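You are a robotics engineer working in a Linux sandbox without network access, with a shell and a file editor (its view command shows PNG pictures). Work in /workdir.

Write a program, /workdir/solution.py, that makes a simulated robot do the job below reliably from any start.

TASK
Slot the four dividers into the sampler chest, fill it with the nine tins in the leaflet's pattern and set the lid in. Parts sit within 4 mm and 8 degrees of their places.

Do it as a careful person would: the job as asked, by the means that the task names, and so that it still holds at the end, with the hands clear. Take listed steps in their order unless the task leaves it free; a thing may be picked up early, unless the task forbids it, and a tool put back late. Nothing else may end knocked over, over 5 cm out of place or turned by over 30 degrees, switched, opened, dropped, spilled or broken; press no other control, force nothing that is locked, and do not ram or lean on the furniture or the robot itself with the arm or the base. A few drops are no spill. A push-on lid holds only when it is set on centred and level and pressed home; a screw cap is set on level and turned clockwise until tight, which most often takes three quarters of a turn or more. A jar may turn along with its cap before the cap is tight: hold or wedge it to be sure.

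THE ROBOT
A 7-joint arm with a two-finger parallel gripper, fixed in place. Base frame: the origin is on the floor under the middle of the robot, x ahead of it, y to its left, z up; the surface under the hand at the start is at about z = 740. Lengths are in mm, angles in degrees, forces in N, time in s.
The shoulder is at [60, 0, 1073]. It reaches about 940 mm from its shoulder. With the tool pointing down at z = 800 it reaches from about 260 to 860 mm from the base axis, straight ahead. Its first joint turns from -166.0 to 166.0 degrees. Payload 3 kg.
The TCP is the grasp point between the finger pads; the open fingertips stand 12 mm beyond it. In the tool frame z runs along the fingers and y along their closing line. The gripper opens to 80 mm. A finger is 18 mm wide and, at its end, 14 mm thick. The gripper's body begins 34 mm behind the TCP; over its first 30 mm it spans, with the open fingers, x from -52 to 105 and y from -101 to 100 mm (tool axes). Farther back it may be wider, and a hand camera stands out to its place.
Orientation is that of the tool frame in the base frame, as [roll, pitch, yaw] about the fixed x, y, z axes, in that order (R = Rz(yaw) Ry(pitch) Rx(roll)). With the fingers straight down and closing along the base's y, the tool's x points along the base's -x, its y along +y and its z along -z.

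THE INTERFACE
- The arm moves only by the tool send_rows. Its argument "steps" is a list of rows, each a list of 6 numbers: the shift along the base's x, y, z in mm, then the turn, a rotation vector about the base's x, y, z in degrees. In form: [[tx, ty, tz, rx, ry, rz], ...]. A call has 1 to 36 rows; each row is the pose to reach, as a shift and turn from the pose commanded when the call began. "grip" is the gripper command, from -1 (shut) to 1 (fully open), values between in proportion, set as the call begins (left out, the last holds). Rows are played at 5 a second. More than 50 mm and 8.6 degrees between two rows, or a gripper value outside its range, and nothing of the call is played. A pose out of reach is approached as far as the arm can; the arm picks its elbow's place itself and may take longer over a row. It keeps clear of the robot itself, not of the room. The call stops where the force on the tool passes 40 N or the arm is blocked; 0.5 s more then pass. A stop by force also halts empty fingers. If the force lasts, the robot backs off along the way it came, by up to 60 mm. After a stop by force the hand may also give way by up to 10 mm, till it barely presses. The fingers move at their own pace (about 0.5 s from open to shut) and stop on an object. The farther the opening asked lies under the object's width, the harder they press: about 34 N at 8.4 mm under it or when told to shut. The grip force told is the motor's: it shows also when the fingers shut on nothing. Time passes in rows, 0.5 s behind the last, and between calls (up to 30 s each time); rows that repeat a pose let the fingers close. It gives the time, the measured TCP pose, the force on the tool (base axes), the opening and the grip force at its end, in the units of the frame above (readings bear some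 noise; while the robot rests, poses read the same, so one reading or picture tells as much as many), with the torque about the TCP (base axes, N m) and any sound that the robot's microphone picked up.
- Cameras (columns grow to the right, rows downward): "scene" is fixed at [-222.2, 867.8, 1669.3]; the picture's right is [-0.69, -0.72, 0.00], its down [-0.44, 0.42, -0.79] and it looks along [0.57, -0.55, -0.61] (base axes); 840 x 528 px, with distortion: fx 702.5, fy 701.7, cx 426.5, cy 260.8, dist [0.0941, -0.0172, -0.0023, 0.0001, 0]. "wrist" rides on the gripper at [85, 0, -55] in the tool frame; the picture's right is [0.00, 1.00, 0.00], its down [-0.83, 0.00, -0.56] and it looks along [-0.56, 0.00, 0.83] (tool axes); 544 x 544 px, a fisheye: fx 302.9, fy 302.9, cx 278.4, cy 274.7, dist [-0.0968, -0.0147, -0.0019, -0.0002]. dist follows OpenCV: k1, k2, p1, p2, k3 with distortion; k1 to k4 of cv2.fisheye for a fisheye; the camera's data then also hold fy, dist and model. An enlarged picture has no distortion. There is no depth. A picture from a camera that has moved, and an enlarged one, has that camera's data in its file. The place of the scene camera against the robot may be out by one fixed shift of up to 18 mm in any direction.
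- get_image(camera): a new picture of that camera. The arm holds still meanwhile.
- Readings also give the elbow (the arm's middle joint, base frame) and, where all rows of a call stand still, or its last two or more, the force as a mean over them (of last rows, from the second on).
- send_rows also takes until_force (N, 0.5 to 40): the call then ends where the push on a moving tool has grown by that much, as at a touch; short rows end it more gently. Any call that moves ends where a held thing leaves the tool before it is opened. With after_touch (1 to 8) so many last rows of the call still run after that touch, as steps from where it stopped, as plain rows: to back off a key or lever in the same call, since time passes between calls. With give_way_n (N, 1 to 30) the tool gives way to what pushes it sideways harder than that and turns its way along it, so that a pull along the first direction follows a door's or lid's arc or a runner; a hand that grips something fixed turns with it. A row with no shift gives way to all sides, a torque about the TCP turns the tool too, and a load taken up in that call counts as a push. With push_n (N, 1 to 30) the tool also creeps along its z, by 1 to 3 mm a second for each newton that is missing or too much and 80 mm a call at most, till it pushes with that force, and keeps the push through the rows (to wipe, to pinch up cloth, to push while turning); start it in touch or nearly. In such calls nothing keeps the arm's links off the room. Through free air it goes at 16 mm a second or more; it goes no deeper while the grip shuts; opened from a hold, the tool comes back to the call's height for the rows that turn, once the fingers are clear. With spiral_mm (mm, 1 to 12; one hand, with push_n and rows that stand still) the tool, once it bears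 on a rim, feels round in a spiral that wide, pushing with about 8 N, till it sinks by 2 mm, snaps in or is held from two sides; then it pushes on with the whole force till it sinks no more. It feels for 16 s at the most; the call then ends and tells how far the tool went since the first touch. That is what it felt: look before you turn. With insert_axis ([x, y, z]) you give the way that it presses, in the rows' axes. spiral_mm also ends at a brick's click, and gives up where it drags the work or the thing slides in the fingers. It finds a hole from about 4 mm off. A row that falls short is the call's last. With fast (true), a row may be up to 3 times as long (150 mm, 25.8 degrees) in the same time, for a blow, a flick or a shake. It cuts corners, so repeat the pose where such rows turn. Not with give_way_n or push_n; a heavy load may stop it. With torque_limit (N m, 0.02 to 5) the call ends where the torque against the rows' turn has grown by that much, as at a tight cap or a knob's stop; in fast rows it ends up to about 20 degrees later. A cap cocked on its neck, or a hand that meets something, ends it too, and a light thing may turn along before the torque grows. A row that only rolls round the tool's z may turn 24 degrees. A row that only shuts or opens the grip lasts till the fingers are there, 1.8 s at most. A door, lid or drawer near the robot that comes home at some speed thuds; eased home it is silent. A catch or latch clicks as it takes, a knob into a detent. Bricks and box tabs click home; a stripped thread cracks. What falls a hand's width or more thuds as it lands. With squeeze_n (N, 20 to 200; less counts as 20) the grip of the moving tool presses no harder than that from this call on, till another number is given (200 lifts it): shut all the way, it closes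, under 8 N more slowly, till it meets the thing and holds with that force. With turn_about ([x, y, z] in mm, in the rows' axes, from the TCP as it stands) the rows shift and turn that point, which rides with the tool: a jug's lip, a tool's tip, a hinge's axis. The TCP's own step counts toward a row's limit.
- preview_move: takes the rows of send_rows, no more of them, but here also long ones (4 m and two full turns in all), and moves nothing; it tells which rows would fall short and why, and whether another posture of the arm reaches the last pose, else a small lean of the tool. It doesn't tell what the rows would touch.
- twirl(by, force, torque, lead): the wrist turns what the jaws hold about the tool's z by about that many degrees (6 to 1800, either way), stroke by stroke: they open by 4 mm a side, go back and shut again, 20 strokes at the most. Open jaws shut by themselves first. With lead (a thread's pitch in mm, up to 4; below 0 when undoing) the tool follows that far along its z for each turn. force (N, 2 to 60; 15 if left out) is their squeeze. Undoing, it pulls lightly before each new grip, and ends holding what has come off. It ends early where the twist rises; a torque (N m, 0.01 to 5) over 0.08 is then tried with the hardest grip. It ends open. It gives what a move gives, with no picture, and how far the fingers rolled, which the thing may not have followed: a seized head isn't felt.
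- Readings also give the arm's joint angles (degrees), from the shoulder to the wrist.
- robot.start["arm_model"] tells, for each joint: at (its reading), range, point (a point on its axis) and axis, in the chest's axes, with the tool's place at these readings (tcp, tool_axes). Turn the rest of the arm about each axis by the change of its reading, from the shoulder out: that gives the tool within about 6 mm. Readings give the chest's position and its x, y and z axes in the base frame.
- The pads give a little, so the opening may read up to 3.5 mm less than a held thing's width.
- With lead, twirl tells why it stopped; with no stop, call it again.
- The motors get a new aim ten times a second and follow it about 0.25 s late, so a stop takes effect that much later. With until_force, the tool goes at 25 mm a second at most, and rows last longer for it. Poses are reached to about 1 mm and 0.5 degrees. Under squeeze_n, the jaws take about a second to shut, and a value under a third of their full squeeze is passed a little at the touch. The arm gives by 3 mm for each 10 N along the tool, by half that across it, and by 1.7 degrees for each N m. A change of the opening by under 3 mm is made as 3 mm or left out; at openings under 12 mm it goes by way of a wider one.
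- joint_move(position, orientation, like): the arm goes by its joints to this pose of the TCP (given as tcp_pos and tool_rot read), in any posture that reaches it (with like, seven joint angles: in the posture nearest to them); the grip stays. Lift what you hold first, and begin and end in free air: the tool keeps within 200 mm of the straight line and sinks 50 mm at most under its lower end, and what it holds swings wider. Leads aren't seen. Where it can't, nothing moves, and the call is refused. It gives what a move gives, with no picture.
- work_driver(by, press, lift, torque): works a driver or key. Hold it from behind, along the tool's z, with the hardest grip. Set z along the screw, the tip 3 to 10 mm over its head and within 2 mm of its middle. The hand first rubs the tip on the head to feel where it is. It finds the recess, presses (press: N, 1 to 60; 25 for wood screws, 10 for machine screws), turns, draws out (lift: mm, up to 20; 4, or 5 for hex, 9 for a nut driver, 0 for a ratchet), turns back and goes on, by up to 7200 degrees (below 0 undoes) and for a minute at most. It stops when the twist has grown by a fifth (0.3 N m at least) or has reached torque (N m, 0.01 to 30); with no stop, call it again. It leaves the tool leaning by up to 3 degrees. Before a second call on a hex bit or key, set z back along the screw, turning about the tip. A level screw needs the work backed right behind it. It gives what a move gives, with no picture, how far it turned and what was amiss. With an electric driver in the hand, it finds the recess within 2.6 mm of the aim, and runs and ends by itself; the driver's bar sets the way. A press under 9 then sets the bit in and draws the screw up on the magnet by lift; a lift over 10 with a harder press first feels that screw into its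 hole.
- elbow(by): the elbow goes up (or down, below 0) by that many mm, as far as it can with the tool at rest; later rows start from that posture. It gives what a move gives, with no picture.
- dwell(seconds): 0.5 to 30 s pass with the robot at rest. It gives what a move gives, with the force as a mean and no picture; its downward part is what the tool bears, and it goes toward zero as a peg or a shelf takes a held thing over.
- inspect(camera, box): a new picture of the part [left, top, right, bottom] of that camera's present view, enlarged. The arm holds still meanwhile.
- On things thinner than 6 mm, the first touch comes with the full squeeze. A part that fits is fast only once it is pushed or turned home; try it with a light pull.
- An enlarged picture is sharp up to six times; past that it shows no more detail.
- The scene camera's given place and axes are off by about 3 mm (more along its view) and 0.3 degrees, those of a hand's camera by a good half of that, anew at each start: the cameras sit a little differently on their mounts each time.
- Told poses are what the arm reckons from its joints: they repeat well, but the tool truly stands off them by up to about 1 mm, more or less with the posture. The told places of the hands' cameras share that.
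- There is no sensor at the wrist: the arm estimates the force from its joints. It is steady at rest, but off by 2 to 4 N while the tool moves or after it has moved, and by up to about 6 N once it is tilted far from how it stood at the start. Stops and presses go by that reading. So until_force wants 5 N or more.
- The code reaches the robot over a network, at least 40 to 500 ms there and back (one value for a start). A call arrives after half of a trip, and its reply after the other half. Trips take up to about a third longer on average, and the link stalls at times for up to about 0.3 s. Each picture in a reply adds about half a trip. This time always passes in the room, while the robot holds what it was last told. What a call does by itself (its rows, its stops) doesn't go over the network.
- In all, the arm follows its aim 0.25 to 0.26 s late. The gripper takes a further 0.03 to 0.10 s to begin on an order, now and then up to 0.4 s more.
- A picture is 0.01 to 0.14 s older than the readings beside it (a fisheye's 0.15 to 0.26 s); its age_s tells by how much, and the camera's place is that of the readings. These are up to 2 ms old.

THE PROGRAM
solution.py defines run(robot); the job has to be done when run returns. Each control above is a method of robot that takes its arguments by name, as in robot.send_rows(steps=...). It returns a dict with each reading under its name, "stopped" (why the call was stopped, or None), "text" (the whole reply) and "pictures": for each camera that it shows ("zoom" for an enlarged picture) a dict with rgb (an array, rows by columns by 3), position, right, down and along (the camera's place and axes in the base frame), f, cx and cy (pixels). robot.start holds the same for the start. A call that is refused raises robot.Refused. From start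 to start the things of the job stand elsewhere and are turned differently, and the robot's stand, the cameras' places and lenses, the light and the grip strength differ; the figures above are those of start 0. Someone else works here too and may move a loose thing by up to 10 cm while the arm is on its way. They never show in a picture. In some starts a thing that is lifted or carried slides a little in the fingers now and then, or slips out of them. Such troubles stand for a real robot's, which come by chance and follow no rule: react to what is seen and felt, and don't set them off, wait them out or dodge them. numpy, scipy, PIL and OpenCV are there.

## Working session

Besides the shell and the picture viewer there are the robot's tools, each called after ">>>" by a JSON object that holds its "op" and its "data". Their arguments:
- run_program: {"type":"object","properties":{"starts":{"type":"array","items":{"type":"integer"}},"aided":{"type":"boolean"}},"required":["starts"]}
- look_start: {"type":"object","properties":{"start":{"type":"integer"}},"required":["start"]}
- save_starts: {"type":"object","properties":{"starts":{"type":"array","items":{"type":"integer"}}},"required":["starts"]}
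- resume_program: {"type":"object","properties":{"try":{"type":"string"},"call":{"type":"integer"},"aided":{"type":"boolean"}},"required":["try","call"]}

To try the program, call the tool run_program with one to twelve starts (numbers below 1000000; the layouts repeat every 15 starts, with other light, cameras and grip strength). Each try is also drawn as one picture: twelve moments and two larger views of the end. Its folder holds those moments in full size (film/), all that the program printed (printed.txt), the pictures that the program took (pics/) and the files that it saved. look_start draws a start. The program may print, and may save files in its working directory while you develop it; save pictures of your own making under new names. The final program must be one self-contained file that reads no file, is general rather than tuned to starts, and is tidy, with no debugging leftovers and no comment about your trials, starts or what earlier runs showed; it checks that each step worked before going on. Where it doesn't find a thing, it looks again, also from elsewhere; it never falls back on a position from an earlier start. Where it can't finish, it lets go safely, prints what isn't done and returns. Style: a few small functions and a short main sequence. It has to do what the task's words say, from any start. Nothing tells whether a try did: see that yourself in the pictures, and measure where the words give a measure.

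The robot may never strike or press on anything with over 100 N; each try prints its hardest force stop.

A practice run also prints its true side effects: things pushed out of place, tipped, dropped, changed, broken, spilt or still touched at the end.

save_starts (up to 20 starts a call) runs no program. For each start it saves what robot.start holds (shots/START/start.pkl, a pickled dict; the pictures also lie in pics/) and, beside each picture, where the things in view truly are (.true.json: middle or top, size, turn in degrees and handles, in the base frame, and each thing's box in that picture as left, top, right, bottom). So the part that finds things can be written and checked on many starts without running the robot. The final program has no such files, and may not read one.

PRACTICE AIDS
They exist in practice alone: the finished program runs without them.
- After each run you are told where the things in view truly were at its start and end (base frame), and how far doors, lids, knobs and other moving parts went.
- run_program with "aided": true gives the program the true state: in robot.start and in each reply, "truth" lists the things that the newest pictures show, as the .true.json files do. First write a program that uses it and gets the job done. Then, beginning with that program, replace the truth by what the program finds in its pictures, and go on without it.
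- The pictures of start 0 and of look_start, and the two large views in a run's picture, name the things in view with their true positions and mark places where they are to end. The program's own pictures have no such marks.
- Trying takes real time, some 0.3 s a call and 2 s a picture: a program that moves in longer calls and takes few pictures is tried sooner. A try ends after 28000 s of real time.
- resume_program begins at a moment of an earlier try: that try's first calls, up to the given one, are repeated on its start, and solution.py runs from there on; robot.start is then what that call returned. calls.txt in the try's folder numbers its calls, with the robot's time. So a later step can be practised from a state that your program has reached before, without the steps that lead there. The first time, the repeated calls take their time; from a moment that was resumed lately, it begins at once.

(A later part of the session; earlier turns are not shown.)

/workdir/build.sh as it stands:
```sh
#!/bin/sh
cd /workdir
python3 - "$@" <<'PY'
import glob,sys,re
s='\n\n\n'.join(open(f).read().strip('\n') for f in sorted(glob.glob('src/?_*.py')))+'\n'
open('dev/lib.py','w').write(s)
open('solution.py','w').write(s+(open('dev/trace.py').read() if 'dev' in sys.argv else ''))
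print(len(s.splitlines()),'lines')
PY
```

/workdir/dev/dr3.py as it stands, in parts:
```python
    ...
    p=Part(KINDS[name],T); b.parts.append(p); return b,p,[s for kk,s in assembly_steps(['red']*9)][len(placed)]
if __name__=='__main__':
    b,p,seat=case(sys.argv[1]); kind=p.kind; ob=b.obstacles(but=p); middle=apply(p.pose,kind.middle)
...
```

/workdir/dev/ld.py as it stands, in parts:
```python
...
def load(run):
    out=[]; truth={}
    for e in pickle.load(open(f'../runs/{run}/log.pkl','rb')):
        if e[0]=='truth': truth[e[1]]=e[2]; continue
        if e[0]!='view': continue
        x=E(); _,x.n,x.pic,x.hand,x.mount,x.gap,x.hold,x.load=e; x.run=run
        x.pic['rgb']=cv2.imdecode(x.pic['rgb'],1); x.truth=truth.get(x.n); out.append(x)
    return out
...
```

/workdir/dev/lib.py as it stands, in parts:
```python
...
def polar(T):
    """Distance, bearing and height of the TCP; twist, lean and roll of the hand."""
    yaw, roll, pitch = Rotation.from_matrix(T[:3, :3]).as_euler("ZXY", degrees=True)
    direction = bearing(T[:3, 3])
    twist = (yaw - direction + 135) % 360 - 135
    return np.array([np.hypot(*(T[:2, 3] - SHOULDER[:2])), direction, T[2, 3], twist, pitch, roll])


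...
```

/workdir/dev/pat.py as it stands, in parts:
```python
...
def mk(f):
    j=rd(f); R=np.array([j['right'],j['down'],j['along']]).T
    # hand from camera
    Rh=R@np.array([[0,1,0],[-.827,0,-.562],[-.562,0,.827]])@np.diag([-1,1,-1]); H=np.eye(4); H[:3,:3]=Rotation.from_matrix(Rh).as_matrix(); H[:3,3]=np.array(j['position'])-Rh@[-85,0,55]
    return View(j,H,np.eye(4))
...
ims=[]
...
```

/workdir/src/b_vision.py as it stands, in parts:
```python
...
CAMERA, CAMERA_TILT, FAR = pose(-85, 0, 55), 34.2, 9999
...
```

View /tmp/a.png

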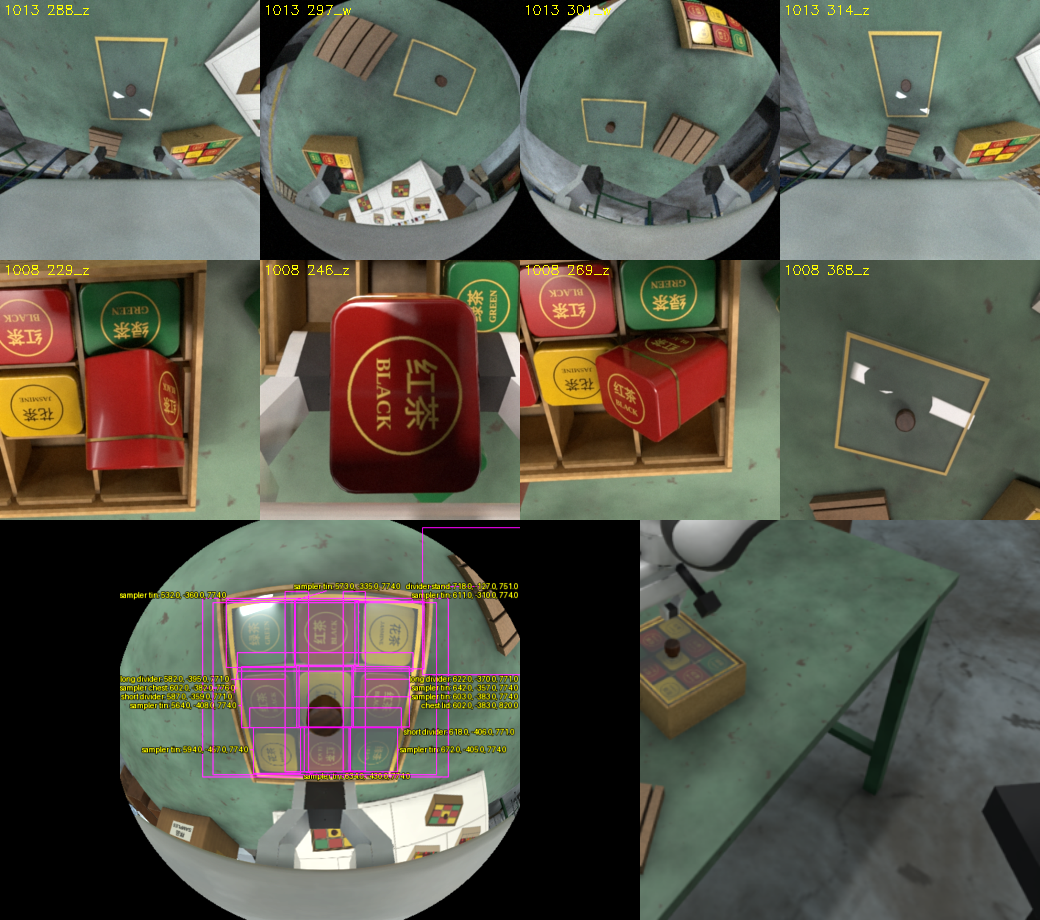

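>>> {"op": "run_program", "data": {"starts": [2007,2008,2009,2022,2023,2024,2011,2016]}}

```text
start 2007: the program ran to its end; ended at 455 s after 265 calls; force stops 0; side effects: none; picture: runs/025_start2007/film.png
truly, at the start (base frame, mm): sampler chest middle [496.0, 516.0, 776.0], turned 122.0 degrees; long divider middle [208.0, 547.0, 774.0], turned -29.0 degrees; short divider middle [169.0, 477.0, 774.0], turned -29.0 degrees; long divider middle [227.0, 582.0, 774.0], turned -29.0 degrees; short divider middle [188.0, 512.0, 774.0], turned -29.0 degrees; sampler tin middle [675.0, 172.0, 769.0], turned 24.0 degrees; sampler tin middle [569.0, 252.0, 769.0], turned 30.0 degrees; sampler tin middle [754.0, 246.0, 769.0], turned 59.0 degrees; sampler tin middle [453.0, 291.0, 769.0], turned 3.0 degrees; sampler tin middle [578.0, 135.0, 769.0], turned -176.0 degrees; sampler tin middle [556.0, 354.0, 769.0], turned 62.0 degrees; sampler tin middle [772.0, 91.0, 769.0], turned -154.0 degrees; sampler tin middle [736.0, 358.0, 769.0], turned -81.0 degrees; sampler tin middle [315.0, 432.0, 769.0], turned -70.0 degrees; chest lid middle [331.0, 736.0, 755.0], turned -109.0 degrees
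truly, at the end (base frame, mm): sampler chest middle [497.0, 518.0, 776.0], turned 122.0 degrees; long divider middle [477.0, 506.0, 771.0], turned -58.0 degrees; short divider middle [512.0, 494.0, 771.0], turned -148.0 degrees; long divider middle [517.0, 531.0, 771.0], turned -58.0 degrees; short divider middle [482.0, 543.0, 771.0], turned -148.0 degrees; sampler tin middle [507.0, 590.0, 774.0], turned 122.0 degrees; sampler tin middle [469.0, 567.0, 774.0], turned 122.0 degrees; sampler tin middle [567.0, 495.0, 774.0], turned 121.0 degrees; sampler tin middle [527.0, 470.0, 774.0], turned -58.0 degrees; sampler tin middle [498.0, 519.0, 774.0], turned -58.0 degrees; sampler tin middle [458.0, 495.0, 774.0], turned 122.0 degrees; sampler tin middle [428.0, 542.0, 774.0], turned -58.0 degrees; sampler tin middle [537.0, 542.0, 774.0], turned -58.0 degrees; sampler tin middle [488.0, 447.0, 774.0], turned -59.0 degrees; chest lid middle [497.0, 519.0, 820.0], turned 122.0 degrees; leaflet middle [716.0, 677.0, 873.0], turned -45.0 degrees
The chest is assembled.

start 2008: the program ran to its end; ended at 1557 s after 716 calls; force stops 0; side effects: none; picture: runs/025_start2008/film.png
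truly, at the start (base frame, mm): sampler chest middle [220.0, 410.0, 776.0], turned -118.0 degrees; long divider middle [2.0, 655.0, 774.0], turned -45.0 degrees; short divider middle [-54.0, 599.0, 774.0], turned -45.0 degrees; long divider middle [31.0, 684.0, 774.0], turned -45.0 degrees; short divider middle [-26.0, 627.0, 774.0], turned -45.0 degrees; sampler tin middle [663.0, 294.0, 769.0], turned -33.0 degrees; sampler tin middle [24.0, 497.0, 769.0], turned 47.0 degrees; sampler tin middle [293.0, 573.0, 769.0], turned -108.0 degrees; sampler tin middle [460.0, 136.0, 769.0], turned 89.0 degrees; sampler tin middle [551.0, 431.0, 769.0], turned 140.0 degrees; sampler tin middle [369.0, 265.0, 769.0], turned -129.0 degrees; sampler tin middle [591.0, 214.0, 769.0], turned 178.0 degrees; sampler tin middle [432.0, 338.0, 769.0], turned 176.0 degrees; sampler tin middle [438.0, 476.0, 769.0], turned -64.0 degrees; chest lid middle [79.0, 806.0, 755.0], turned 133.0 degrees; divider stand middle [-12.0, 641.0, 751.0], turned -45.0 degrees
truly, at the end (base frame, mm): sampler chest middle [221.0, 423.0, 776.0], turned -117.0 degrees; long divider middle [242.0, 413.0, 771.0], turned -117.0 degrees; short divider middle [233.0, 448.0, 771.0], turned -27.0 degrees; long divider middle [200.0, 434.0, 771.0], turned -117.0 degrees; short divider middle [208.0, 398.0, 771.0], turned -27.0 degrees; sampler tin middle [220.0, 422.0, 774.0], turned 63.0 degrees; sampler tin middle [177.0, 443.0, 774.0], turned 63.0 degrees; sampler tin middle [236.0, 351.0, 774.0], turned -117.0 degrees; sampler tin middle [193.0, 372.0, 774.0], turned -117.0 degrees; sampler tin middle [154.0, 395.0, 774.0], turned 64.0 degrees; sampler tin middle [262.0, 400.0, 774.0], turned -117.0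 degrees; sampler tin middle [204.0, 493.0, 774.0], turned -117.0 degrees; sampler tin middle [245.0, 475.0, 774.0], turned -117.0 degrees; sampler tin middle [289.0, 452.0, 774.0], turned -117.0 degrees; chest lid middle [216.0, 411.0, 824.0], turned -117.0 degrees; leaflet middle [432.0, 752.0, 873.0], turned -49.0 degrees
green tin: it left the fingers
red tin: it left the fingers
yellow tin: it left the fingers
yellow tin: the fingers shut to 0.0 mm
lid: the arm has no free way
lid: it does not sit at its height
lid: the fingers shut to 20.9 mm
lid: it is not to be found
lid: it is not to be found
lid: it is not to be found
lid: it is not to be found
lid: it is not to be found
lid: it is not to be found
lid: it is not to be found
lid: it is not to be found
lid: it is not to be found
lid: it is not to be found
lid: it is not to be found
Stopped: the lid could not be put in. Not put in: lid

start 2009: the program ran to its end; ended at 568 s after 265 calls; force stops 0; side effects: none; picture: runs/025_start2009/film.png
truly, at the start (base frame, mm): sampler chest middle [447.0, 602.0, 776.0], turned 129.0 degrees; long divider middle [106.0, 685.0, 774.0], turned -31.0 degrees; short divider middle [65.0, 616.0, 774.0], turned -31.0 degrees; long divider middle [127.0, 719.0, 774.0], turned -31.0 degrees; short divider middle [86.0, 650.0, 774.0], turned -31.0 degrees; sampler tin middle [413.0, 433.0, 769.0], turned 162.0 degrees; sampler tin middle [454.0, 247.0, 769.0], turned 31.0 degrees; sampler tin middle [673.0, 332.0, 769.0], turned 28.0 degrees; sampler tin middle [602.0, 100.0, 769.0], turned -21.0 degrees; sampler tin middle [615.0, 512.0, 769.0], turned 166.0 degrees; sampler tin middle [767.0, 257.0, 769.0], turned 20.0 degrees; sampler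 tin middle [289.0, 548.0, 769.0], turned -67.0 degrees; sampler tin middle [558.0, 261.0, 769.0], turned -113.0 degrees; sampler tin middle [513.0, 145.0, 769.0], turned -82.0 degrees; chest lid middle [274.0, 782.0, 755.0], turned 129.0 degrees; divider stand middle [96.0, 668.0, 751.0], turned -31.0 degrees
truly, at the end (base frame, mm): sampler chest middle [447.0, 603.0, 776.0], turned 129.0 degrees; long divider middle [429.0, 588.0, 771.0], turned -51.0 degrees; short divider middle [464.0, 581.0, 771.0], turned -141.0 degrees; long divider middle [465.0, 617.0, 771.0], turned -51.0 degrees; short divider middle [429.0, 624.0, 771.0], turned -141.0 degrees; sampler tin middle [447.0, 530.0, 774.0], turned 128.0 degrees; sampler tin middle [412.0, 647.0, 774.0], turned 129.0 degrees; sampler tin middle [376.0, 619.0, 774.0], turned 129.0 degrees; sampler tin middle [483.0, 631.0, 774.0], turned -51.0 degrees; sampler tin middle [448.0, 604.0, 774.0], turned 129.0 degrees; sampler tin middle [411.0, 574.0, 774.0], turned -51.0 degrees; sampler tin middle [519.0, 589.0, 774.0], turned -51.0 degrees; sampler tin middle [483.0, 559.0, 774.0], turned -51.0 degrees; sampler tin middle [449.0, 675.0, 774.0], turned -51.0 degrees; chest lid middle [447.0, 603.0, 820.0], turned -51.0 degrees; leaflet middle [592.0, 800.0, 873.0], turned -46.0 degrees
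The chest is assembled.

start 2022: the program ran to its end; ended at 526 s after 265 calls; force stops 0; side effects: none; picture: runs/025_start2022/film.png
truly, at the start (base frame, mm): sampler chest middle [496.0, 517.0, 776.0], turned 122.0 degrees; long divider middle [207.0, 547.0, 774.0], turned -29.0 degrees; short divider middle [168.0, 477.0, 774.0], turned -29.0 degrees; long divider middle [227.0, 582.0, 774.0], turned -29.0 degrees; short divider middle [188.0, 512.0, 774.0], turned -29.0 degrees; sampler tin middle [675.0, 172.0, 769.0], turned 24.0 degrees; sampler tin middle [569.0, 253.0, 769.0], turned 30.0 degrees; sampler tin middle [754.0, 246.0, 769.0], turned 59.0 degrees; sampler tin middle [453.0, 291.0, 769.0], turned 3.0 degrees; sampler tin middle [578.0, 135.0, 769.0], turned -176.0 degrees; sampler tin middle [555.0, 354.0, 769.0], turned 62.0 degrees; sampler tin middle [772.0, 92.0, 769.0], turned -153.0 degrees; sampler tin middle [736.0, 358.0, 769.0], turned -81.0 degrees; sampler tin middle [314.0, 432.0, 769.0], turned -70.0 degrees; chest lid middle [331.0, 737.0, 755.0], turned -109.0 degrees; divider stand middle [198.0, 529.0, 751.0], turned -29.0 degrees
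truly, at the end (base frame, mm): sampler chest middle [495.0, 518.0, 776.0], turned 122.0 degrees; long divider middle [476.0, 505.0, 771.0], turned -58.0 degrees; short divider middle [511.0, 494.0, 771.0], turned -148.0 degrees; long divider middle [515.0, 530.0, 771.0], turned -57.0 degrees; short divider middle [480.0, 542.0, 771.0], turned -148.0 degrees; sampler tin middle [488.0, 445.0, 774.0], turned 122.0 degrees; sampler tin middle [466.0, 565.0, 774.0], turned 123.0 degrees; sampler tin middle [427.0, 541.0, 774.0], turned 122.0 degrees; sampler tin middle [526.0, 471.0, 774.0], turned -57.0 degrees; sampler tin middle [496.0, 518.0, 774.0], turned -57.0 degrees; sampler tin middle [457.0, 493.0, 774.0], turned 123.0 degrees; sampler tin middle [565.0, 496.0, 774.0], turned 123.0 degrees; sampler tin middle [535.0, 542.0, 774.0], turned -57.0 degrees; sampler tin middle [504.0, 590.0, 774.0], turned -57.0 degrees; chest lid middle [496.0, 518.0, 820.0], turned 123.0 degrees; leaflet middle [716.0, 677.0, 873.0], turned -45.0 degrees
The chest is assembled.

start 2023: the program ran to its end; ended at 1270 s after 592 calls; force stops 0; side effects: none; picture: runs/025_start2023/film.png
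truly, at the start (base frame, mm): sampler chest middle [220.0, 410.0, 776.0], turned -118.0 degrees; long divider middle [2.0, 655.0, 774.0], turned -45.0 degrees; short divider middle [-54.0, 599.0, 774.0], turned -45.0 degrees; long divider middle [31.0, 684.0, 774.0], turned -45.0 degrees; short divider middle [-26.0, 627.0, 774.0], turned -45.0 degrees; sampler tin middle [663.0, 294.0, 769.0], turned -33.0 degrees; sampler tin middle [24.0, 497.0, 769.0], turned 47.0 degrees; sampler tin middle [293.0, 573.0, 769.0], turned -108.0 degrees; sampler tin middle [460.0, 136.0, 769.0], turned 89.0 degrees; sampler tin middle [551.0, 431.0, 769.0], turned 140.0 degrees; sampler tin middle [369.0, 265.0, 769.0], turned -129.0 degrees; sampler tin middle [591.0, 214.0, 769.0], turned 178.0 degrees; sampler tin middle [432.0, 338.0, 769.0], turned 176.0 degrees; sampler tin middle [438.0, 476.0, 769.0], turned -64.0 degrees; chest lid middle [79.0, 806.0, 755.0], turned 133.0 degrees; leaflet middle [432.0, 752.0, 873.0], turned -49.0 degrees
truly, at the end (base frame, mm): sampler chest middle [221.0, 412.0, 776.0], turned -118.0 degrees; long divider middle [241.0, 401.0, 771.0], turned -118.0 degrees; short divider middle [234.0, 437.0, 771.0], turned -28.0 degrees; long divider middle [200.0, 423.0, 771.0], turned -118.0 degrees; short divider middle [208.0, 387.0, 771.0], turned -28.0 degrees; sampler tin middle [221.0, 412.0, 774.0], turned -118.0 degrees; sampler tin middle [179.0, 433.0, 774.0], turned -120.0 degrees; sampler tin middle [236.0, 341.0, 774.0], turned -118.0 degrees; sampler tin middle [192.0, 362.0, 774.0], turned -119.0 degrees; sampler tin middle [154.0, 384.0, 774.0], turned 63.0 degrees; sampler tin middle [274.0, 238.0, 769.0], turned -122.0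 degrees; sampler tin middle [207.0, 484.0, 774.0], turned -118.0 degrees; sampler tin middle [247.0, 461.0, 774.0], turned -118.0 degrees; sampler tin middle [438.0, 476.0, 769.0], turned -64.0 degrees; chest lid middle [79.0, 806.0, 755.0], turned 133.0 degrees
red tin: it left the fingers
red tin: it left the fingers
red tin: it left the fingers
yellow tin: it left the fingers
yellow tin: the fingers shut to 0.0 mm
red tin: the fingers shut to 0.0 mm
red tin: the arm has no free way
red tin: the arm has no free way
red tin: the arm has no free way
red tin: the arm has no free way
red tin: the arm has no free way
red tin: the arm has no free way
red tin: the arm has no free way
red tin: the arm has no free way
red tin: the arm has no free way
red tin: the arm has no free way
red tin: the arm has no free way
red tin: the arm has no free way
red tin: the arm has no free way
Stopped: the red tin could not be put in. Not put in: red tin, yellow tin, lid

start 2024: the program ran to its end; ended at 458 s after 265 calls; force stops 0; side effects: none; picture: runs/025_start2024/film.png
truly, at the start (base frame, mm): sampler chest middle [447.0, 602.0, 776.0], turned 129.0 degrees; long divider middle [106.0, 685.0, 774.0], turned -31.0 degrees; short divider middle [65.0, 616.0, 774.0], turned -31.0 degrees; long divider middle [127.0, 719.0, 774.0], turned -31.0 degrees; short divider middle [86.0, 650.0, 774.0], turned -31.0 degrees; sampler tin middle [413.0, 433.0, 769.0], turned 162.0 degrees; sampler tin middle [454.0, 247.0, 769.0], turned 31.0 degrees; sampler tin middle [673.0, 332.0, 769.0], turned 28.0 degrees; sampler tin middle [602.0, 100.0, 769.0], turned -21.0 degrees; sampler tin middle [615.0, 512.0, 769.0], turned 166.0 degrees; sampler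 tin middle [767.0, 257.0, 769.0], turned 20.0 degrees; sampler tin middle [289.0, 548.0, 769.0], turned -67.0 degrees; sampler tin middle [558.0, 261.0, 769.0], turned -113.0 degrees; sampler tin middle [513.0, 145.0, 769.0], turned -82.0 degrees; chest lid middle [274.0, 782.0, 755.0], turned 129.0 degrees
truly, at the end (base frame, mm): sampler chest middle [449.0, 603.0, 776.0], turned 129.0 degrees; long divider middle [431.0, 588.0, 771.0], turned -51.0 degrees; short divider middle [466.0, 581.0, 771.0], turned -142.0 degrees; long divider middle [467.0, 617.0, 771.0], turned -51.0 degrees; short divider middle [431.0, 625.0, 771.0], turned -141.0 degrees; sampler tin middle [449.0, 603.0, 774.0], turned 128.0 degrees; sampler tin middle [414.0, 648.0, 774.0], turned 129.0 degrees; sampler tin middle [522.0, 587.0, 774.0], turned 128.0 degrees; sampler tin middle [485.0, 632.0, 774.0], turned -51.0 degrees; sampler tin middle [448.0, 530.0, 774.0], turned 129.0 degrees; sampler tin middle [413.0, 574.0, 774.0], turned -50.0 degrees; sampler tin middle [377.0, 618.0, 774.0], turned -51.0 degrees; sampler tin middle [485.0, 560.0, 774.0], turned -51.0 degrees; sampler tin middle [450.0, 677.0, 774.0], turned -51.0 degrees; chest lid middle [449.0, 603.0, 820.0], turned -51.0 degrees; leaflet middle [592.0, 800.0, 873.0], turned -46.0 degrees
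The chest is assembled.

start 2011: the program ran to its end; ended at 527 s after 266 calls; force stops 0; side effects: none; picture: runs/025_start2011/film.png
truly, at the start (base frame, mm): sampler chest middle [535.0, 615.0, 776.0], turned -149.0 degrees; long divider middle [204.0, 700.0, 774.0], turned -35.0 degrees; short divider middle [159.0, 634.0, 774.0], turned -35.0 degrees; long divider middle [227.0, 732.0, 774.0], turned -35.0 degrees; short divider middle [181.0, 667.0, 774.0], turned -35.0 degrees; sampler tin middle [709.0, 370.0, 769.0], turned -23.0 degrees; sampler tin middle [628.0, 315.0, 769.0], turned -134.0 degrees; sampler tin middle [605.0, 435.0, 769.0], turned 95.0 degrees; sampler tin middle [662.0, 479.0, 769.0], turned 131.0 degrees; sampler tin middle [484.0, 299.0, 769.0], turned 20.0 degrees; sampler tin middle [757.0, 496.0, 769.0], turned -52.0 degrees; sampler tin middle [411.0, 403.0, 769.0], turned -140.0 degrees; sampler tin middle [566.0, 230.0, 769.0], turned 174.0 degrees; sampler tin middle [364.0, 530.0, 769.0], turned 20.0 degrees; chest lid middle [380.0, 803.0, 755.0], turned 179.0 degrees; divider stand middle [193.0, 683.0, 751.0], turned -35.0 degrees
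truly, at the end (base frame, mm): sampler chest middle [535.0, 616.0, 776.0], turned -148.0 degrees; long divider middle [548.0, 596.0, 771.0], turned -148.0 degrees; short divider middle [559.0, 631.0, 771.0], turned -58.0 degrees; long divider middle [523.0, 636.0, 771.0], turned -148.0 degrees; short divider middle [511.0, 601.0, 771.0], turned -58.0 degrees; sampler tin middle [609.0, 608.0, 774.0], turned 32.0 degrees; sampler tin middle [513.0, 656.0, 774.0], turned 31.0 degrees; sampler tin middle [512.0, 547.0, 774.0], turned 32.0 degrees; sampler tin middle [584.0, 647.0, 774.0], turned 32.0 degrees; sampler tin middle [463.0, 625.0, 774.0], turned 33.0 degrees; sampler tin middle [560.0, 577.0, 774.0], turned 32.0 degrees; sampler tin middle [560.0, 686.0, 774.0], turned 32.0 degrees; sampler tin middle [488.0, 586.0, 774.0], turned -148.0 degrees; sampler tin middle [536.0, 617.0, 774.0], turned 32.0 degrees; chest lid middle [536.0, 616.0, 820.0], turned -148.0 degrees; leaflet middle [702.0, 816.0, 873.0], turned -45.0 degrees
The chest is assembled.

start 2016: the program ran to its end; ended at 465 s after 265 calls; force stops 0; side effects: none; picture: runs/025_start2016/film.png
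truly, at the start (base frame, mm): sampler chest middle [601.0, -383.0, 776.0], turned 123.0 degrees; long divider middle [738.0, -133.0, 774.0], turned -106.0 degrees; short divider middle [661.0, -110.0, 774.0], turned -106.0 degrees; long divider middle [776.0, -144.0, 774.0], turned -106.0 degrees; short divider middle [699.0, -121.0, 774.0], turned -106.0 degrees; sampler tin middle [474.0, -243.0, 769.0], turned -163.0 degrees; sampler tin middle [577.0, -181.0, 769.0], turned -117.0 degrees; sampler tin middle [402.0, -317.0, 769.0], turned -36.0 degrees; sampler tin middle [219.0, -546.0, 769.0], turned 96.0 degrees; sampler tin middle [605.0, -680.0, 769.0], turned 156.0 degrees; sampler tin middle [321.0, -470.0, 769.0], turned 16.0 degrees; sampler tin middle [410.0, -426.0, 769.0], turned -135.0 degrees; sampler tin middle [299.0, -582.0, 769.0], turned -165.0 degrees; sampler tin middle [448.0, -643.0, 769.0], turned -42.0 degrees; chest lid middle [856.0, -280.0, 755.0], turned -44.0 degrees
truly, at the end (base frame, mm): sampler chest middle [602.0, -384.0, 776.0], turned 122.0 degrees; long divider middle [583.0, -397.0, 771.0], turned 122.0 degrees; short divider middle [618.0, -409.0, 771.0], turned -148.0 degrees; long divider middle [622.0, -372.0, 771.0], turned 122.0 degrees; short divider middle [587.0, -361.0, 771.0], turned -148.0 degrees; sampler tin middle [602.0, -385.0, 774.0], turned -58.0 degrees; sampler tin middle [564.0, -409.0, 774.0], turned 122.0 degrees; sampler tin middle [671.0, -409.0, 774.0], turned -58.0 degrees; sampler tin middle [574.0, -337.0, 774.0], turned 122.0 degrees; sampler tin middle [594.0, -458.0, 774.0], turned 124.0 degrees; sampler tin middle [633.0, -432.0, 774.0], turned -57.0 degrees; sampler tin middle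 [533.0, -360.0, 774.0], turned 122.0 degrees; sampler tin middle [641.0, -362.0, 774.0], turned -58.0 degrees; sampler tin middle [612.0, -314.0, 774.0], turned -58.0 degrees; chest lid middle [602.0, -385.0, 820.0], turned 122.0 degrees; divider stand middle [719.0, -127.0, 751.0], turned -106.0 degrees
The chest is assembled.
```

```bash
cd /workdir; md5sum solution.py dev/keep_final1.py; grep -n -B3 -A3 joint_move runs/025_start2008/calls.txt | head -30; echo; grep -n joint_move runs/025_start2023/calls.txt | head -4; wc -l runs/025_start2023/calls.txt; python3 - <<'EOF'
import cv2,numpy as np
a=[cv2.imread(f'runs/025_start{n}/film.png')[600:] for n in (2008,2023)]
cv2.imwrite('/tmp/a.png',np.vstack(a))
EOF
```

```text
f35a088702fe005a059da465d8619a62  solution.py
f35a088702fe005a059da465d8619a62  dev/keep_final1.py
377-377 713.3 s send_rows
378-378 714.5 s send_rows
379-379 718.2 s send_rows
380:380 721.9 s joint_move
381-381 725.5 s send_rows
382-382 725.5 s get_image
383-383 728.8 s send_rows

424:424 912.0 s joint_move
438:438 941.7 s joint_move
452:452 971.4 s joint_move
466:466 1001.2 s joint_move
592 runs/025_start2023/calls.txt
```

View /tmp/a.png

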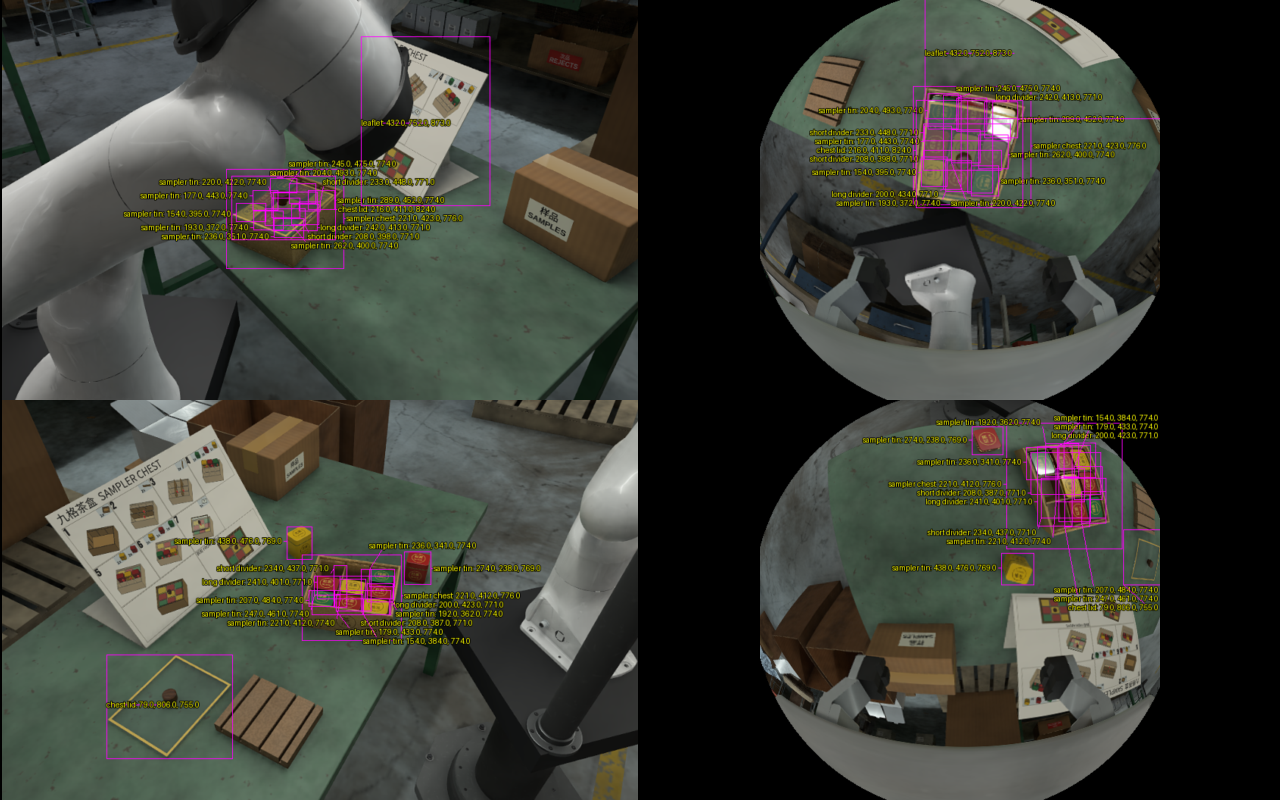

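```bash
cd /workdir; ./build.sh dev
```

```text
1370 lines
```

>>> {"op": "run_program", "data": {"starts": [2008,2023], "aided": true}}

```text
start 2008: the program ran to its end; ended at 664 s after 337 calls; force stops 0; side effects: none; picture: runs/026_start2008/film.png
truly, at the start (base frame, mm): sampler chest middle [220.0, 410.0, 776.0], turned -118.0 degrees; long divider middle [2.0, 655.0, 774.0], turned -45.0 degrees; short divider middle [-54.0, 599.0, 774.0], turned -45.0 degrees; long divider middle [31.0, 684.0, 774.0], turned -45.0 degrees; short divider middle [-26.0, 627.0, 774.0], turned -45.0 degrees; sampler tin middle [663.0, 294.0, 769.0], turned -33.0 degrees; sampler tin middle [24.0, 497.0, 769.0], turned 47.0 degrees; sampler tin middle [293.0, 573.0, 769.0], turned -108.0 degrees; sampler tin middle [460.0, 136.0, 769.0], turned 89.0 degrees; sampler tin middle [551.0, 431.0, 769.0], turned 140.0 degrees; sampler tin middle [369.0, 265.0, 769.0], turned -129.0 degrees; sampler tin middle [591.0, 214.0, 769.0], turned 178.0 degrees; sampler tin middle [432.0, 338.0, 769.0], turned 176.0 degrees; sampler tin middle [438.0, 476.0, 769.0], turned -64.0 degrees; chest lid middle [79.0, 806.0, 755.0], turned 133.0 degrees; divider stand middle [-12.0, 641.0, 751.0], turned -45.0 degrees
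truly, at the end (base frame, mm): sampler chest middle [220.0, 408.0, 776.0], turned -117.0 degrees; long divider middle [241.0, 397.0, 771.0], turned -117.0 degrees; short divider middle [233.0, 433.0, 771.0], turned -27.0 degrees; long divider middle [199.0, 418.0, 771.0], turned -117.0 degrees; short divider middle [207.0, 382.0, 771.0], turned -27.0 degrees; sampler tin middle [221.0, 406.0, 774.0], turned -117.0 degrees; sampler tin middle [178.0, 429.0, 774.0], turned 63.0 degrees; sampler tin middle [237.0, 336.0, 774.0], turned -117.0 degrees; sampler tin middle [194.0, 356.0, 774.0], turned 63.0 degrees; sampler tin middle [152.0, 379.0, 774.0], turned 63.0 degrees; sampler tin middle [262.0, 386.0, 774.0], turned -117.0 degrees; sampler tin middle [205.0, 480.0, 774.0], turned -117.0 degrees; sampler tin middle [245.0, 459.0, 774.0], turned -117.0 degrees; sampler tin middle [289.0, 437.0, 774.0], turned -117.0 degrees; chest lid middle [220.0, 407.0, 820.0], turned -117.0 degrees; divider stand middle [-13.0, 641.0, 751.0], turned -45.0 degrees
yellow tin: it left the fingers
lid: it catches on its way in
The chest is assembled.

start 2023: the program ran to its end; ended at 520 s after 290 calls; force stops 0; side effects: none; picture: runs/026_start2023/film.png
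truly, at the start (base frame, mm): sampler chest middle [220.0, 410.0, 776.0], turned -118.0 degrees; long divider middle [2.0, 655.0, 774.0], turned -45.0 degrees; short divider middle [-54.0, 599.0, 774.0], turned -45.0 degrees; long divider middle [31.0, 684.0, 774.0], turned -45.0 degrees; short divider middle [-26.0, 627.0, 774.0], turned -45.0 degrees; sampler tin middle [663.0, 294.0, 769.0], turned -33.0 degrees; sampler tin middle [24.0, 497.0, 769.0], turned 47.0 degrees; sampler tin middle [293.0, 573.0, 769.0], turned -108.0 degrees; sampler tin middle [460.0, 136.0, 769.0], turned 89.0 degrees; sampler tin middle [551.0, 431.0, 769.0], turned 140.0 degrees; sampler tin middle [369.0, 265.0, 769.0], turned -129.0 degrees; sampler tin middle [591.0, 214.0, 769.0], turned 178.0 degrees; sampler tin middle [432.0, 338.0, 769.0], turned 176.0 degrees; sampler tin middle [438.0, 476.0, 769.0], turned -64.0 degrees; chest lid middle [79.0, 806.0, 755.0], turned 133.0 degrees; leaflet middle [432.0, 752.0, 873.0], turned -49.0 degrees
truly, at the end (base frame, mm): sampler chest middle [220.0, 412.0, 776.0], turned -117.0 degrees; long divider middle [241.0, 402.0, 771.0], turned -118.0 degrees; short divider middle [233.0, 438.0, 771.0], turned -27.0 degrees; long divider middle [199.0, 423.0, 771.0], turned -117.0 degrees; short divider middle [206.0, 387.0, 771.0], turned -27.0 degrees; sampler tin middle [222.0, 413.0, 774.0], turned 63.0 degrees; sampler tin middle [180.0, 433.0, 774.0], turned 62.0 degrees; sampler tin middle [235.0, 340.0, 774.0], turned -117.0 degrees; sampler tin middle [194.0, 362.0, 774.0], turned 63.0 degrees; sampler tin middle [153.0, 383.0, 774.0], turned 63.0 degrees; sampler tin middle [262.0, 391.0, 774.0], turned -117.0 degrees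; sampler tin middle [205.0, 484.0, 774.0], turned -117.0 degrees; sampler tin middle [246.0, 463.0, 774.0], turned -117.0 degrees; sampler tin middle [287.0, 442.0, 774.0], turned -118.0 degrees; chest lid middle [219.0, 413.0, 820.0], turned -117.0 degrees; divider stand middle [-10.0, 642.0, 751.0], turned -44.0 degrees
short divider: it left the fingers
The chest is assembled.
```

```bash
cd /workdir; ./build.sh; for n in 2008 2023; do echo == $n; grep -n -m1 -B14 -A6 UNTANGLE runs/026_start$n/trace.txt | sed 's/  */ /g' | cut -c1-300; done
```

```text
1370 lines
== 2008
== 2023
```

```bash
cd /workdir; sed -n '/^install lid/,$p' runs/026_start2008/trace.txt | sed 's/  */ /g; s/np.float64//' | cut -c1-210 | head -48; echo; sed -n '366,402p' runs/025_start2008/calls.txt | awk '{printf "%s:%s:%s ", $1,$2,substr($4,1,4)}'; ls runs/025_start2008/pics | grep png | awk -F_ '$1>=395 && $1<=470' | tr '\n' ' '
```

```text
install lid [ 0. 0. 66. -0. 0. 0.]
locate lid[ 78.45 807.21 740. 132.69 0. 0. ] -107.31
 #296 t567.1 36rows {'grip': 1} -> [96.1, 770.2, 859.9] [179.9, -0.3, 58.0] F [2.0, -0.4, -0.7] gap 80.0 J [ -19 62 -142] 
 #297 t568.3 3rows {'grip': 1} -> [78.0, 786.8, 859.4] [-180.0, -0.1, 72.9] F [-0.2, -0.7, -1.2] gap 80.0 J [ -22 66 -156] 
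 #298 get_image 
 match = [ 79.75 805.38 740. 132.69 0. 0. ] 0.85
 fit = [ 79.82 805.27 739.48 132.87 0. 0. ] 1.00
 -> lid[ 79.82 805.27 740. 132.87 0. 0. ]
pick_up lid[ 79.82 805.27 740. 132.87 0. 0. ] MOVE cost 2.0 w25 open 43 hold [ 0. 0. 23.61 120. 12. 0. ] entry [ 79.82 805.27 763.61 -107.13 12. 0. ] to [ 219.75 409.65 806. -119.19 0. 0. ]
 #299 t570.0 3rows {'grip': 0.07499999999999996} -> [80.1, 805.1, 846.1] [-180.0, -12.2, 72.8] F [0.1, -1.1, -1.5] gap 43.0 J [ -27 47 -150] 
 #300 t574.0 17rows {'until_force': 10} -> [79.8, 805.3, 763.5] [-180.0, -12.2, 72.8] F [0.5, -0.2, -1.1] gap 43.0 J [ -27 43 -151] 
 #301 t575.5 1rows {'grip': -1.0} -> [79.8, 805.2, 763.5] [-179.9, -12.2, 72.8] F [0.5, -0.7, -1.1] gap 24.4 J [ -27 43 -151] 
 #302 t577.5 7rows {} -> [79.7, 804.8, 855.3] [-179.9, -12.1, 72.8] F [0.2, -0.6, -3.6] gap 24.4 J [ -26 48 -151] 
lower_into [ 0. -0. 66. 180. 0. 0.]
track_chest 0.74
 #303 t585.1 35rows {} -> [250.0, 409.8, 900.2] [-179.9, 0.0, -179.1] F [-0.1, -0.5, -1.8] gap 24.4 J [ 0 32 63] 
 #304 get_image 
 fit = [219.33 409.37 739.61 61.24 0. 0. ] 0.74
 #305 t586.5 3rows {} -> [219.5, 409.7, 855.9] [179.9, -12.1, -178.9] F [0.2, -0.3, -1.6] gap 24.4 J [24 34 45] 
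check_hold
 #306 get_image 
 fit = [ 219.45 409.74 833.45 -118.52 0.28 0.15] 0.85
 hold [ -0.1 0.12 22.45 119.6 12.37 -0.08]
 #307 t587.5 1rows {} -> [219.7, 409.5, 844.4] [179.9, -12.5, -179.4] F [-0.3, -0.6, -1.6] gap 24.4 J [27 33 42] 
 #308 t589.2 6rows {'until_force': 10} -> [219.4, 409.9, 834.4] [179.9, -12.5, -179.4] F [0.5, -1.0, 1.4] gap 24.3 J [29 32 41] stopped in row 6: TOUCH 
 #309 t606.4 2rows {'push_n': 10, 'spiral_mm': 4, 'insert_axis': [0, 0, -1]} -> [219.9, 409.2, 833.2] [179.9, -12.5, -178.8] F [-0.6, 2.6, 4.5] gap 24.4 J [28 32 41] [('the tool went since the first touch', [0.
PROBE time: 606.4 | tcp_pos: [219.9, 409.2, 833.2] | tool_rot: [179.9, -12.5, -178.8] | wrist_force: [-0.6, 2.6, 4.5] | mean force: [1.19, -0.72, 6.97] | torque: [0.22, -0.01, -0.41] | finger_gap: 24.4 | grippe
 #310 t607.2 1rows {} -> [219.8, 408.4, 833.3] [180.0, -12.5, -179.1] F [1.1, 0.8, 0.1] gap 24.4 J [28 32 41] 
 #311 t624.6 2rows {'push_n': 10, 'spiral_mm': 4, 'insert_axis': [0, 0, -1]} -> [220.0, 408.2, 831.6] [179.9, -12.4, -178.6] F [-2.4, 2.0, 8.7] gap 24.4 J [28 32 41] [('the tool went since the first touch', [0.
PROBE time: 624.6 | tcp_pos: [220.0, 408.2, 831.6] | tool_rot: [179.9, -12.4, -178.6] | wrist_force: [-2.4, 2.0, 8.7] | mean force: [0.31, -0.04, 6.58] | torque: [0.2, -0.06, -0.24] | finger_gap: 24.4 | gripper
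 #312 t625.4 1rows {} -> [220.0, 406.7, 831.7] [179.9, -12.4, -179.1] F [-0.6, 1.2, 1.5] gap 24.4 J [28 31 41] 
 #313 t627.0 5rows {} -> [220.4, 406.0, 894.6] [180.0, -12.4, -179.1] F [0.2, -0.6, -1.6] gap 24.4 J [18 39 49] 
 lower_into MISHAP it catches on its way in
put_aside
set_down [498.95 297.03 740. -90. 0. 0. ]
 #314 t630.0 11rows {} -> [499.2, 296.9, 854.8] [-179.7, -12.5, -150.8] F [0.8, 1.2, -0.1] gap 24.4 J [14 50 -5] 
 #315 t635.6 25rows {'until_force': 10} -> [500.4, 297.6, 766.6] [-179.8, -12.5, -150.8] F [0.6, -2.2, 2.8] gap 24.4 J [20 41 -9] stopped in row 25: TOUCH 
 #316 t636.6 1rows {'grip': -0.11499999999999999} -> [499.0, 297.4, 766.8] [-179.8, -12.5, -150.7] F [1.1, -0.5, 0.9] gap 35.4 J [20 41 -9] 
 #317 t637.6 2rows {} -> [498.6, 297.5, 791.2] [-179.8, -12.5, -150.7] F [-0.8, -0.7, -1.2] gap 35.4 J [18 43 -8] 
 #318 t639.0 4rows {} -> [499.0, 297.3, 845.5] [-179.8, -12.5, -150.7] F [2.0, -1.3, -0.3] gap 35.4 J [14 49 -5] 
locate lid[498.95 297.03 740. -90. 0. 0. ] 60.00
 #319 t640.9 6rows {'grip': 1} -> [499.3, 296.8, 851.9] [-179.8, 0.1, -120.0] F [0.2, 0.0, -0.1] gap 80.0 J [ 11 30 -34] 
 #320 get_image 
 match = [499.73 297.25 740. -89. 0. 0. ] 0.82
 fit = [499.93 297.09 739.73 -88.64 0. 0. ] 0.98
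 -> lid[499.93 297.09 740. -88.64 0. 0. ]
pick_up lid[499.93 297.09 740. -88.64 0. 0. ] MOVE cost 0.9 w25 open 43 hold [ 0. 0. 22. 150. 0. 0.] entry [499.93 297.09 762. 61.36 0. 0. ] to [ 219.54 409.51 806. -118.97 0. 0. ]
 #321 t642.2 2rows {'grip': 0.07499999999999996} -> [500.3, 296.9, 844.2] [-179.8, 0.1, -118.6] F [0.5, -0.6, -0.2] gap 43.0 J [ 11 29 -35] 

366:694.4:send 367:694.5:get_ 368:696.8:send 369:696.9:insp 370:697.7:send 371:701.9:send 372:702.9:send 373:703.9:send 374:705.3:send 375:707.5:send 376:712.0:send 377:713.3:send 378:714.5:send 379:718.2:send 380:721.9:join 381:725.5:send 382:725.5:get_ 383:728.8:send 384:728.9:get_ 385:732.1:send 386:732.2:get_ 387:735.3:send 388:735.4:get_ 389:741.8:send 390:741.9:insp 391:745.0:send 392:745.1:insp 393:748.3:send 394:748.4:insp 395:751.6:send 396:751.7:insp 397:759.3:send 398:759.4:get_ 399:760.9:send 400:764.9:send 401:765.9:send 402:767.9:send 396_wrist.png 398_wrist.png 400_zoom.png 402_zoom.png 404_zoom.png 406_zoom.png 413_wrist.png 415_zoom.png 428_wrist.png 430_wrist.png 433_wrist.png 435_wrist.png 437_zoom.png 439_zoom.png 441_zoom.png 443_zoom.png 445_wrist.png 452_wrist.png 454_wrist.png 467_wrist.png 469_wrist.png 
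```

```bash
cd /workdir/dev; sed -n '402,445p' ../runs/025_start2008/calls.txt | awk '{printf "%s:%s:%s ", $1,$2,substr($4,1,4)}'; echo; cat > seq.py <<'EOF'
"""seq.py run first count: pictures of a plain run from the call number first on, with the hand's pose"""
exec(open('pat.py').read().split('ims=[]')[0])
def pics(run):
    calls=[int(l.split()[0]) for l in open(f'../runs/{run}/calls.txt') if l.split()[3] in('get_image','inspect')]
    fs=sorted(glob.glob(f'../runs/{run}/pics/*.png'),key=lambda f:int(os.path.basename(f).split('_')[0]))[2:]; assert len(fs)==len(calls),(len(fs),len(calls))
    return dict(zip(calls,fs))
if __name__=='__main__':
    P=pics(sys.argv[1]); ims=[]
    for n in map(int,sys.argv[2:]):
        v=mk(P[n]); H=v.seat@np.linalg.inv(CAMERA); print(n,os.path.basename(P[n]),H[:3,3].round(),polar(H).round() if 'wrist' in P[n] else '')
        im=cv2.resize(np.clip(v.lens['rgb']*(235/np.percentile(v.lens['rgb'],99.5)),0,255).astype(np.uint8),(300,300),interpolation=cv2.INTER_AREA); cv2.putText(im,str(n),(3,14),0,.5,(255,255,0)); ims.append(im)
    while len(ims)%4: ims.append(0*ims[0])
    cv2.imwrite('/tmp/a.png',np.vstack([np.hstack(ims[k:k+4]) for k in range(0,len(ims),4)])[...,::-1])
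EOF
python3 - <<'EOF'
exec(open('seq.py').read().split("if __name__")[0])
print([n for n in pics('025_start2008') if 360<n<470]); print([n for n in pics('025_start2023') if 395<n<440])
EOF
python3 - <<'EOF'
from ld import *
for x in load('026_start2008'):
    if x.n in (304,306,320) or x.n>322: print(x.n,[(t['name'],t['centre'],t.get('yaw',t.get('turn'))) for t in x.truth or [] if t['name'] in('sampler chest','chest lid')])
EOF
```

```text
402:767.9:send 403:775.5:send 404:775.6:get_ 405:776.8:send 406:776.9:get_ 407:777.8:send 408:780.0:send 409:797.1:send 410:797.9:send 411:798.9:send 412:799.9:send 413:800.7:send 414:801.9:send 415:803.9:send 416:804.7:send 417:806.5:send 418:807.7:send 419:807.8:get_ 420:811.1:send 421:811.2:get_ 422:814.4:send 423:814.5:get_ 424:817.6:send 425:817.7:get_ 426:823.6:send 427:823.7:insp 428:826.7:send 429:826.8:insp 430:830.0:send 431:830.1:insp 432:833.4:send 433:833.5:insp 434:836.6:send 435:836.7:get_ 436:837.9:send 437:839.7:send 438:841.2:send 439:842.2:send 440:843.0:send 441:845.0:send 442:847.8:send 443:847.9:get_ 444:851.1:send 445:851.2:get_ 
[361, 367, 369, 382, 384, 386, 388, 390, 392, 394, 396, 398, 404, 406, 419, 421, 423, 425, 427, 429, 431, 433, 435, 443, 445, 447, 449, 452, 454, 456, 458, 460, 462, 464, 466, 468]
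[404, 412, 414, 416, 418, 420, 422, 426, 428, 430, 432, 434, 436]
304 [('sampler chest', [219.0, 410.0, 776.0], -119.0), ('chest lid', [251.0, 410.0, 892.0], -118.0)]
306 [('sampler chest', [219.0, 410.0, 776.0], -119.0), ('chest lid', [219.0, 410.0, 847.0], -119.0)]
320 [('sampler chest', [220.0, 408.0, 776.0], -117.0), ('chest lid', [500.0, 298.0, 755.0], -89.0)]
326 [('sampler chest', [220.0, 408.0, 776.0], -117.0), ('chest lid', [245.0, 426.0, 892.0], -119.0)]
328 [('sampler chest', [220.0, 408.0, 776.0], -117.0), ('chest lid', [220.0, 407.0, 847.0], -117.0)]
```

```bash
cd /workdir/dev; python3 seq.py 025_start2008 369 382 404 406 427 431 435 452; cp /tmp/a.png /tmp/b.png; python3 seq.py 025_start2023 404 412 414 416 418 420 422 426 | cut -c1-100; sed -n '403,427p' ../runs/025_start2023/calls.txt | awk '{printf "%s:%s:%s ", $1,$2,substr($4,1,4)}'
```

```text
369 415_zoom.png [299. 439. 893.] 
382 428_wrist.png [ 41. 777. 968.] [777.  91. 968. -78.   0.   0.]
404 452_wrist.png [248. 413. 899.] [454.  66. 899. -63.  -0.  -0.]
406 454_wrist.png [216. 414. 856.] [442.  69. 856. -67.  12.   0.]
427 476_zoom.png [232. 448. 960.] 
431 480_zoom.png [208. 372. 960.] 
435 484_wrist.png [215. 411. 880.] [439.  69. 880.  -6.   0.  -0.]
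452 502_wrist.png [ 185.  439. 1030.] [ 456.   74. 1030.  -95.    0.   -0.]
404 453_zoom.png [371. 266. 851.] 
412 461_wrist.png [337. 288. 960.] [400.  46. 960. -80.  -0.  -0.]
414 463_wrist.png [344. 235. 960.] [369.  40. 960.  11.  -0.   0.]
416 465_wrist.png [398. 238. 960.] [414.  35. 960. 100.  -0.  -0.]
418 468_wrist.png [402. 290. 960.] [449.  40. 960. 175.   0.   0.]
420 470_zoom.png [305. 266. 960.] 
422 472_zoom.png [306. 214. 960.] 
426 476_wrist.png [337. 289. 960.] [400.  46. 960. -80.  -0.   0.]
403:872.3:send 404:872.5:insp 405:873.9:send 406:876.8:send 407:877.8:send 408:879.0:send 409:880.5:send 410:882.5:send 411:885.8:send 412:885.9:get_ 413:889.2:send 414:889.3:get_ 415:892.6:send 416:892.8:get_ 417:895.9:send 418:896.0:get_ 419:902.6:send 420:902.8:insp 421:906.5:send 422:906.6:insp 423:909.1:send 424:912.0:join 425:915.0:send 426:915.2:get_ 427:918.6:send 
```

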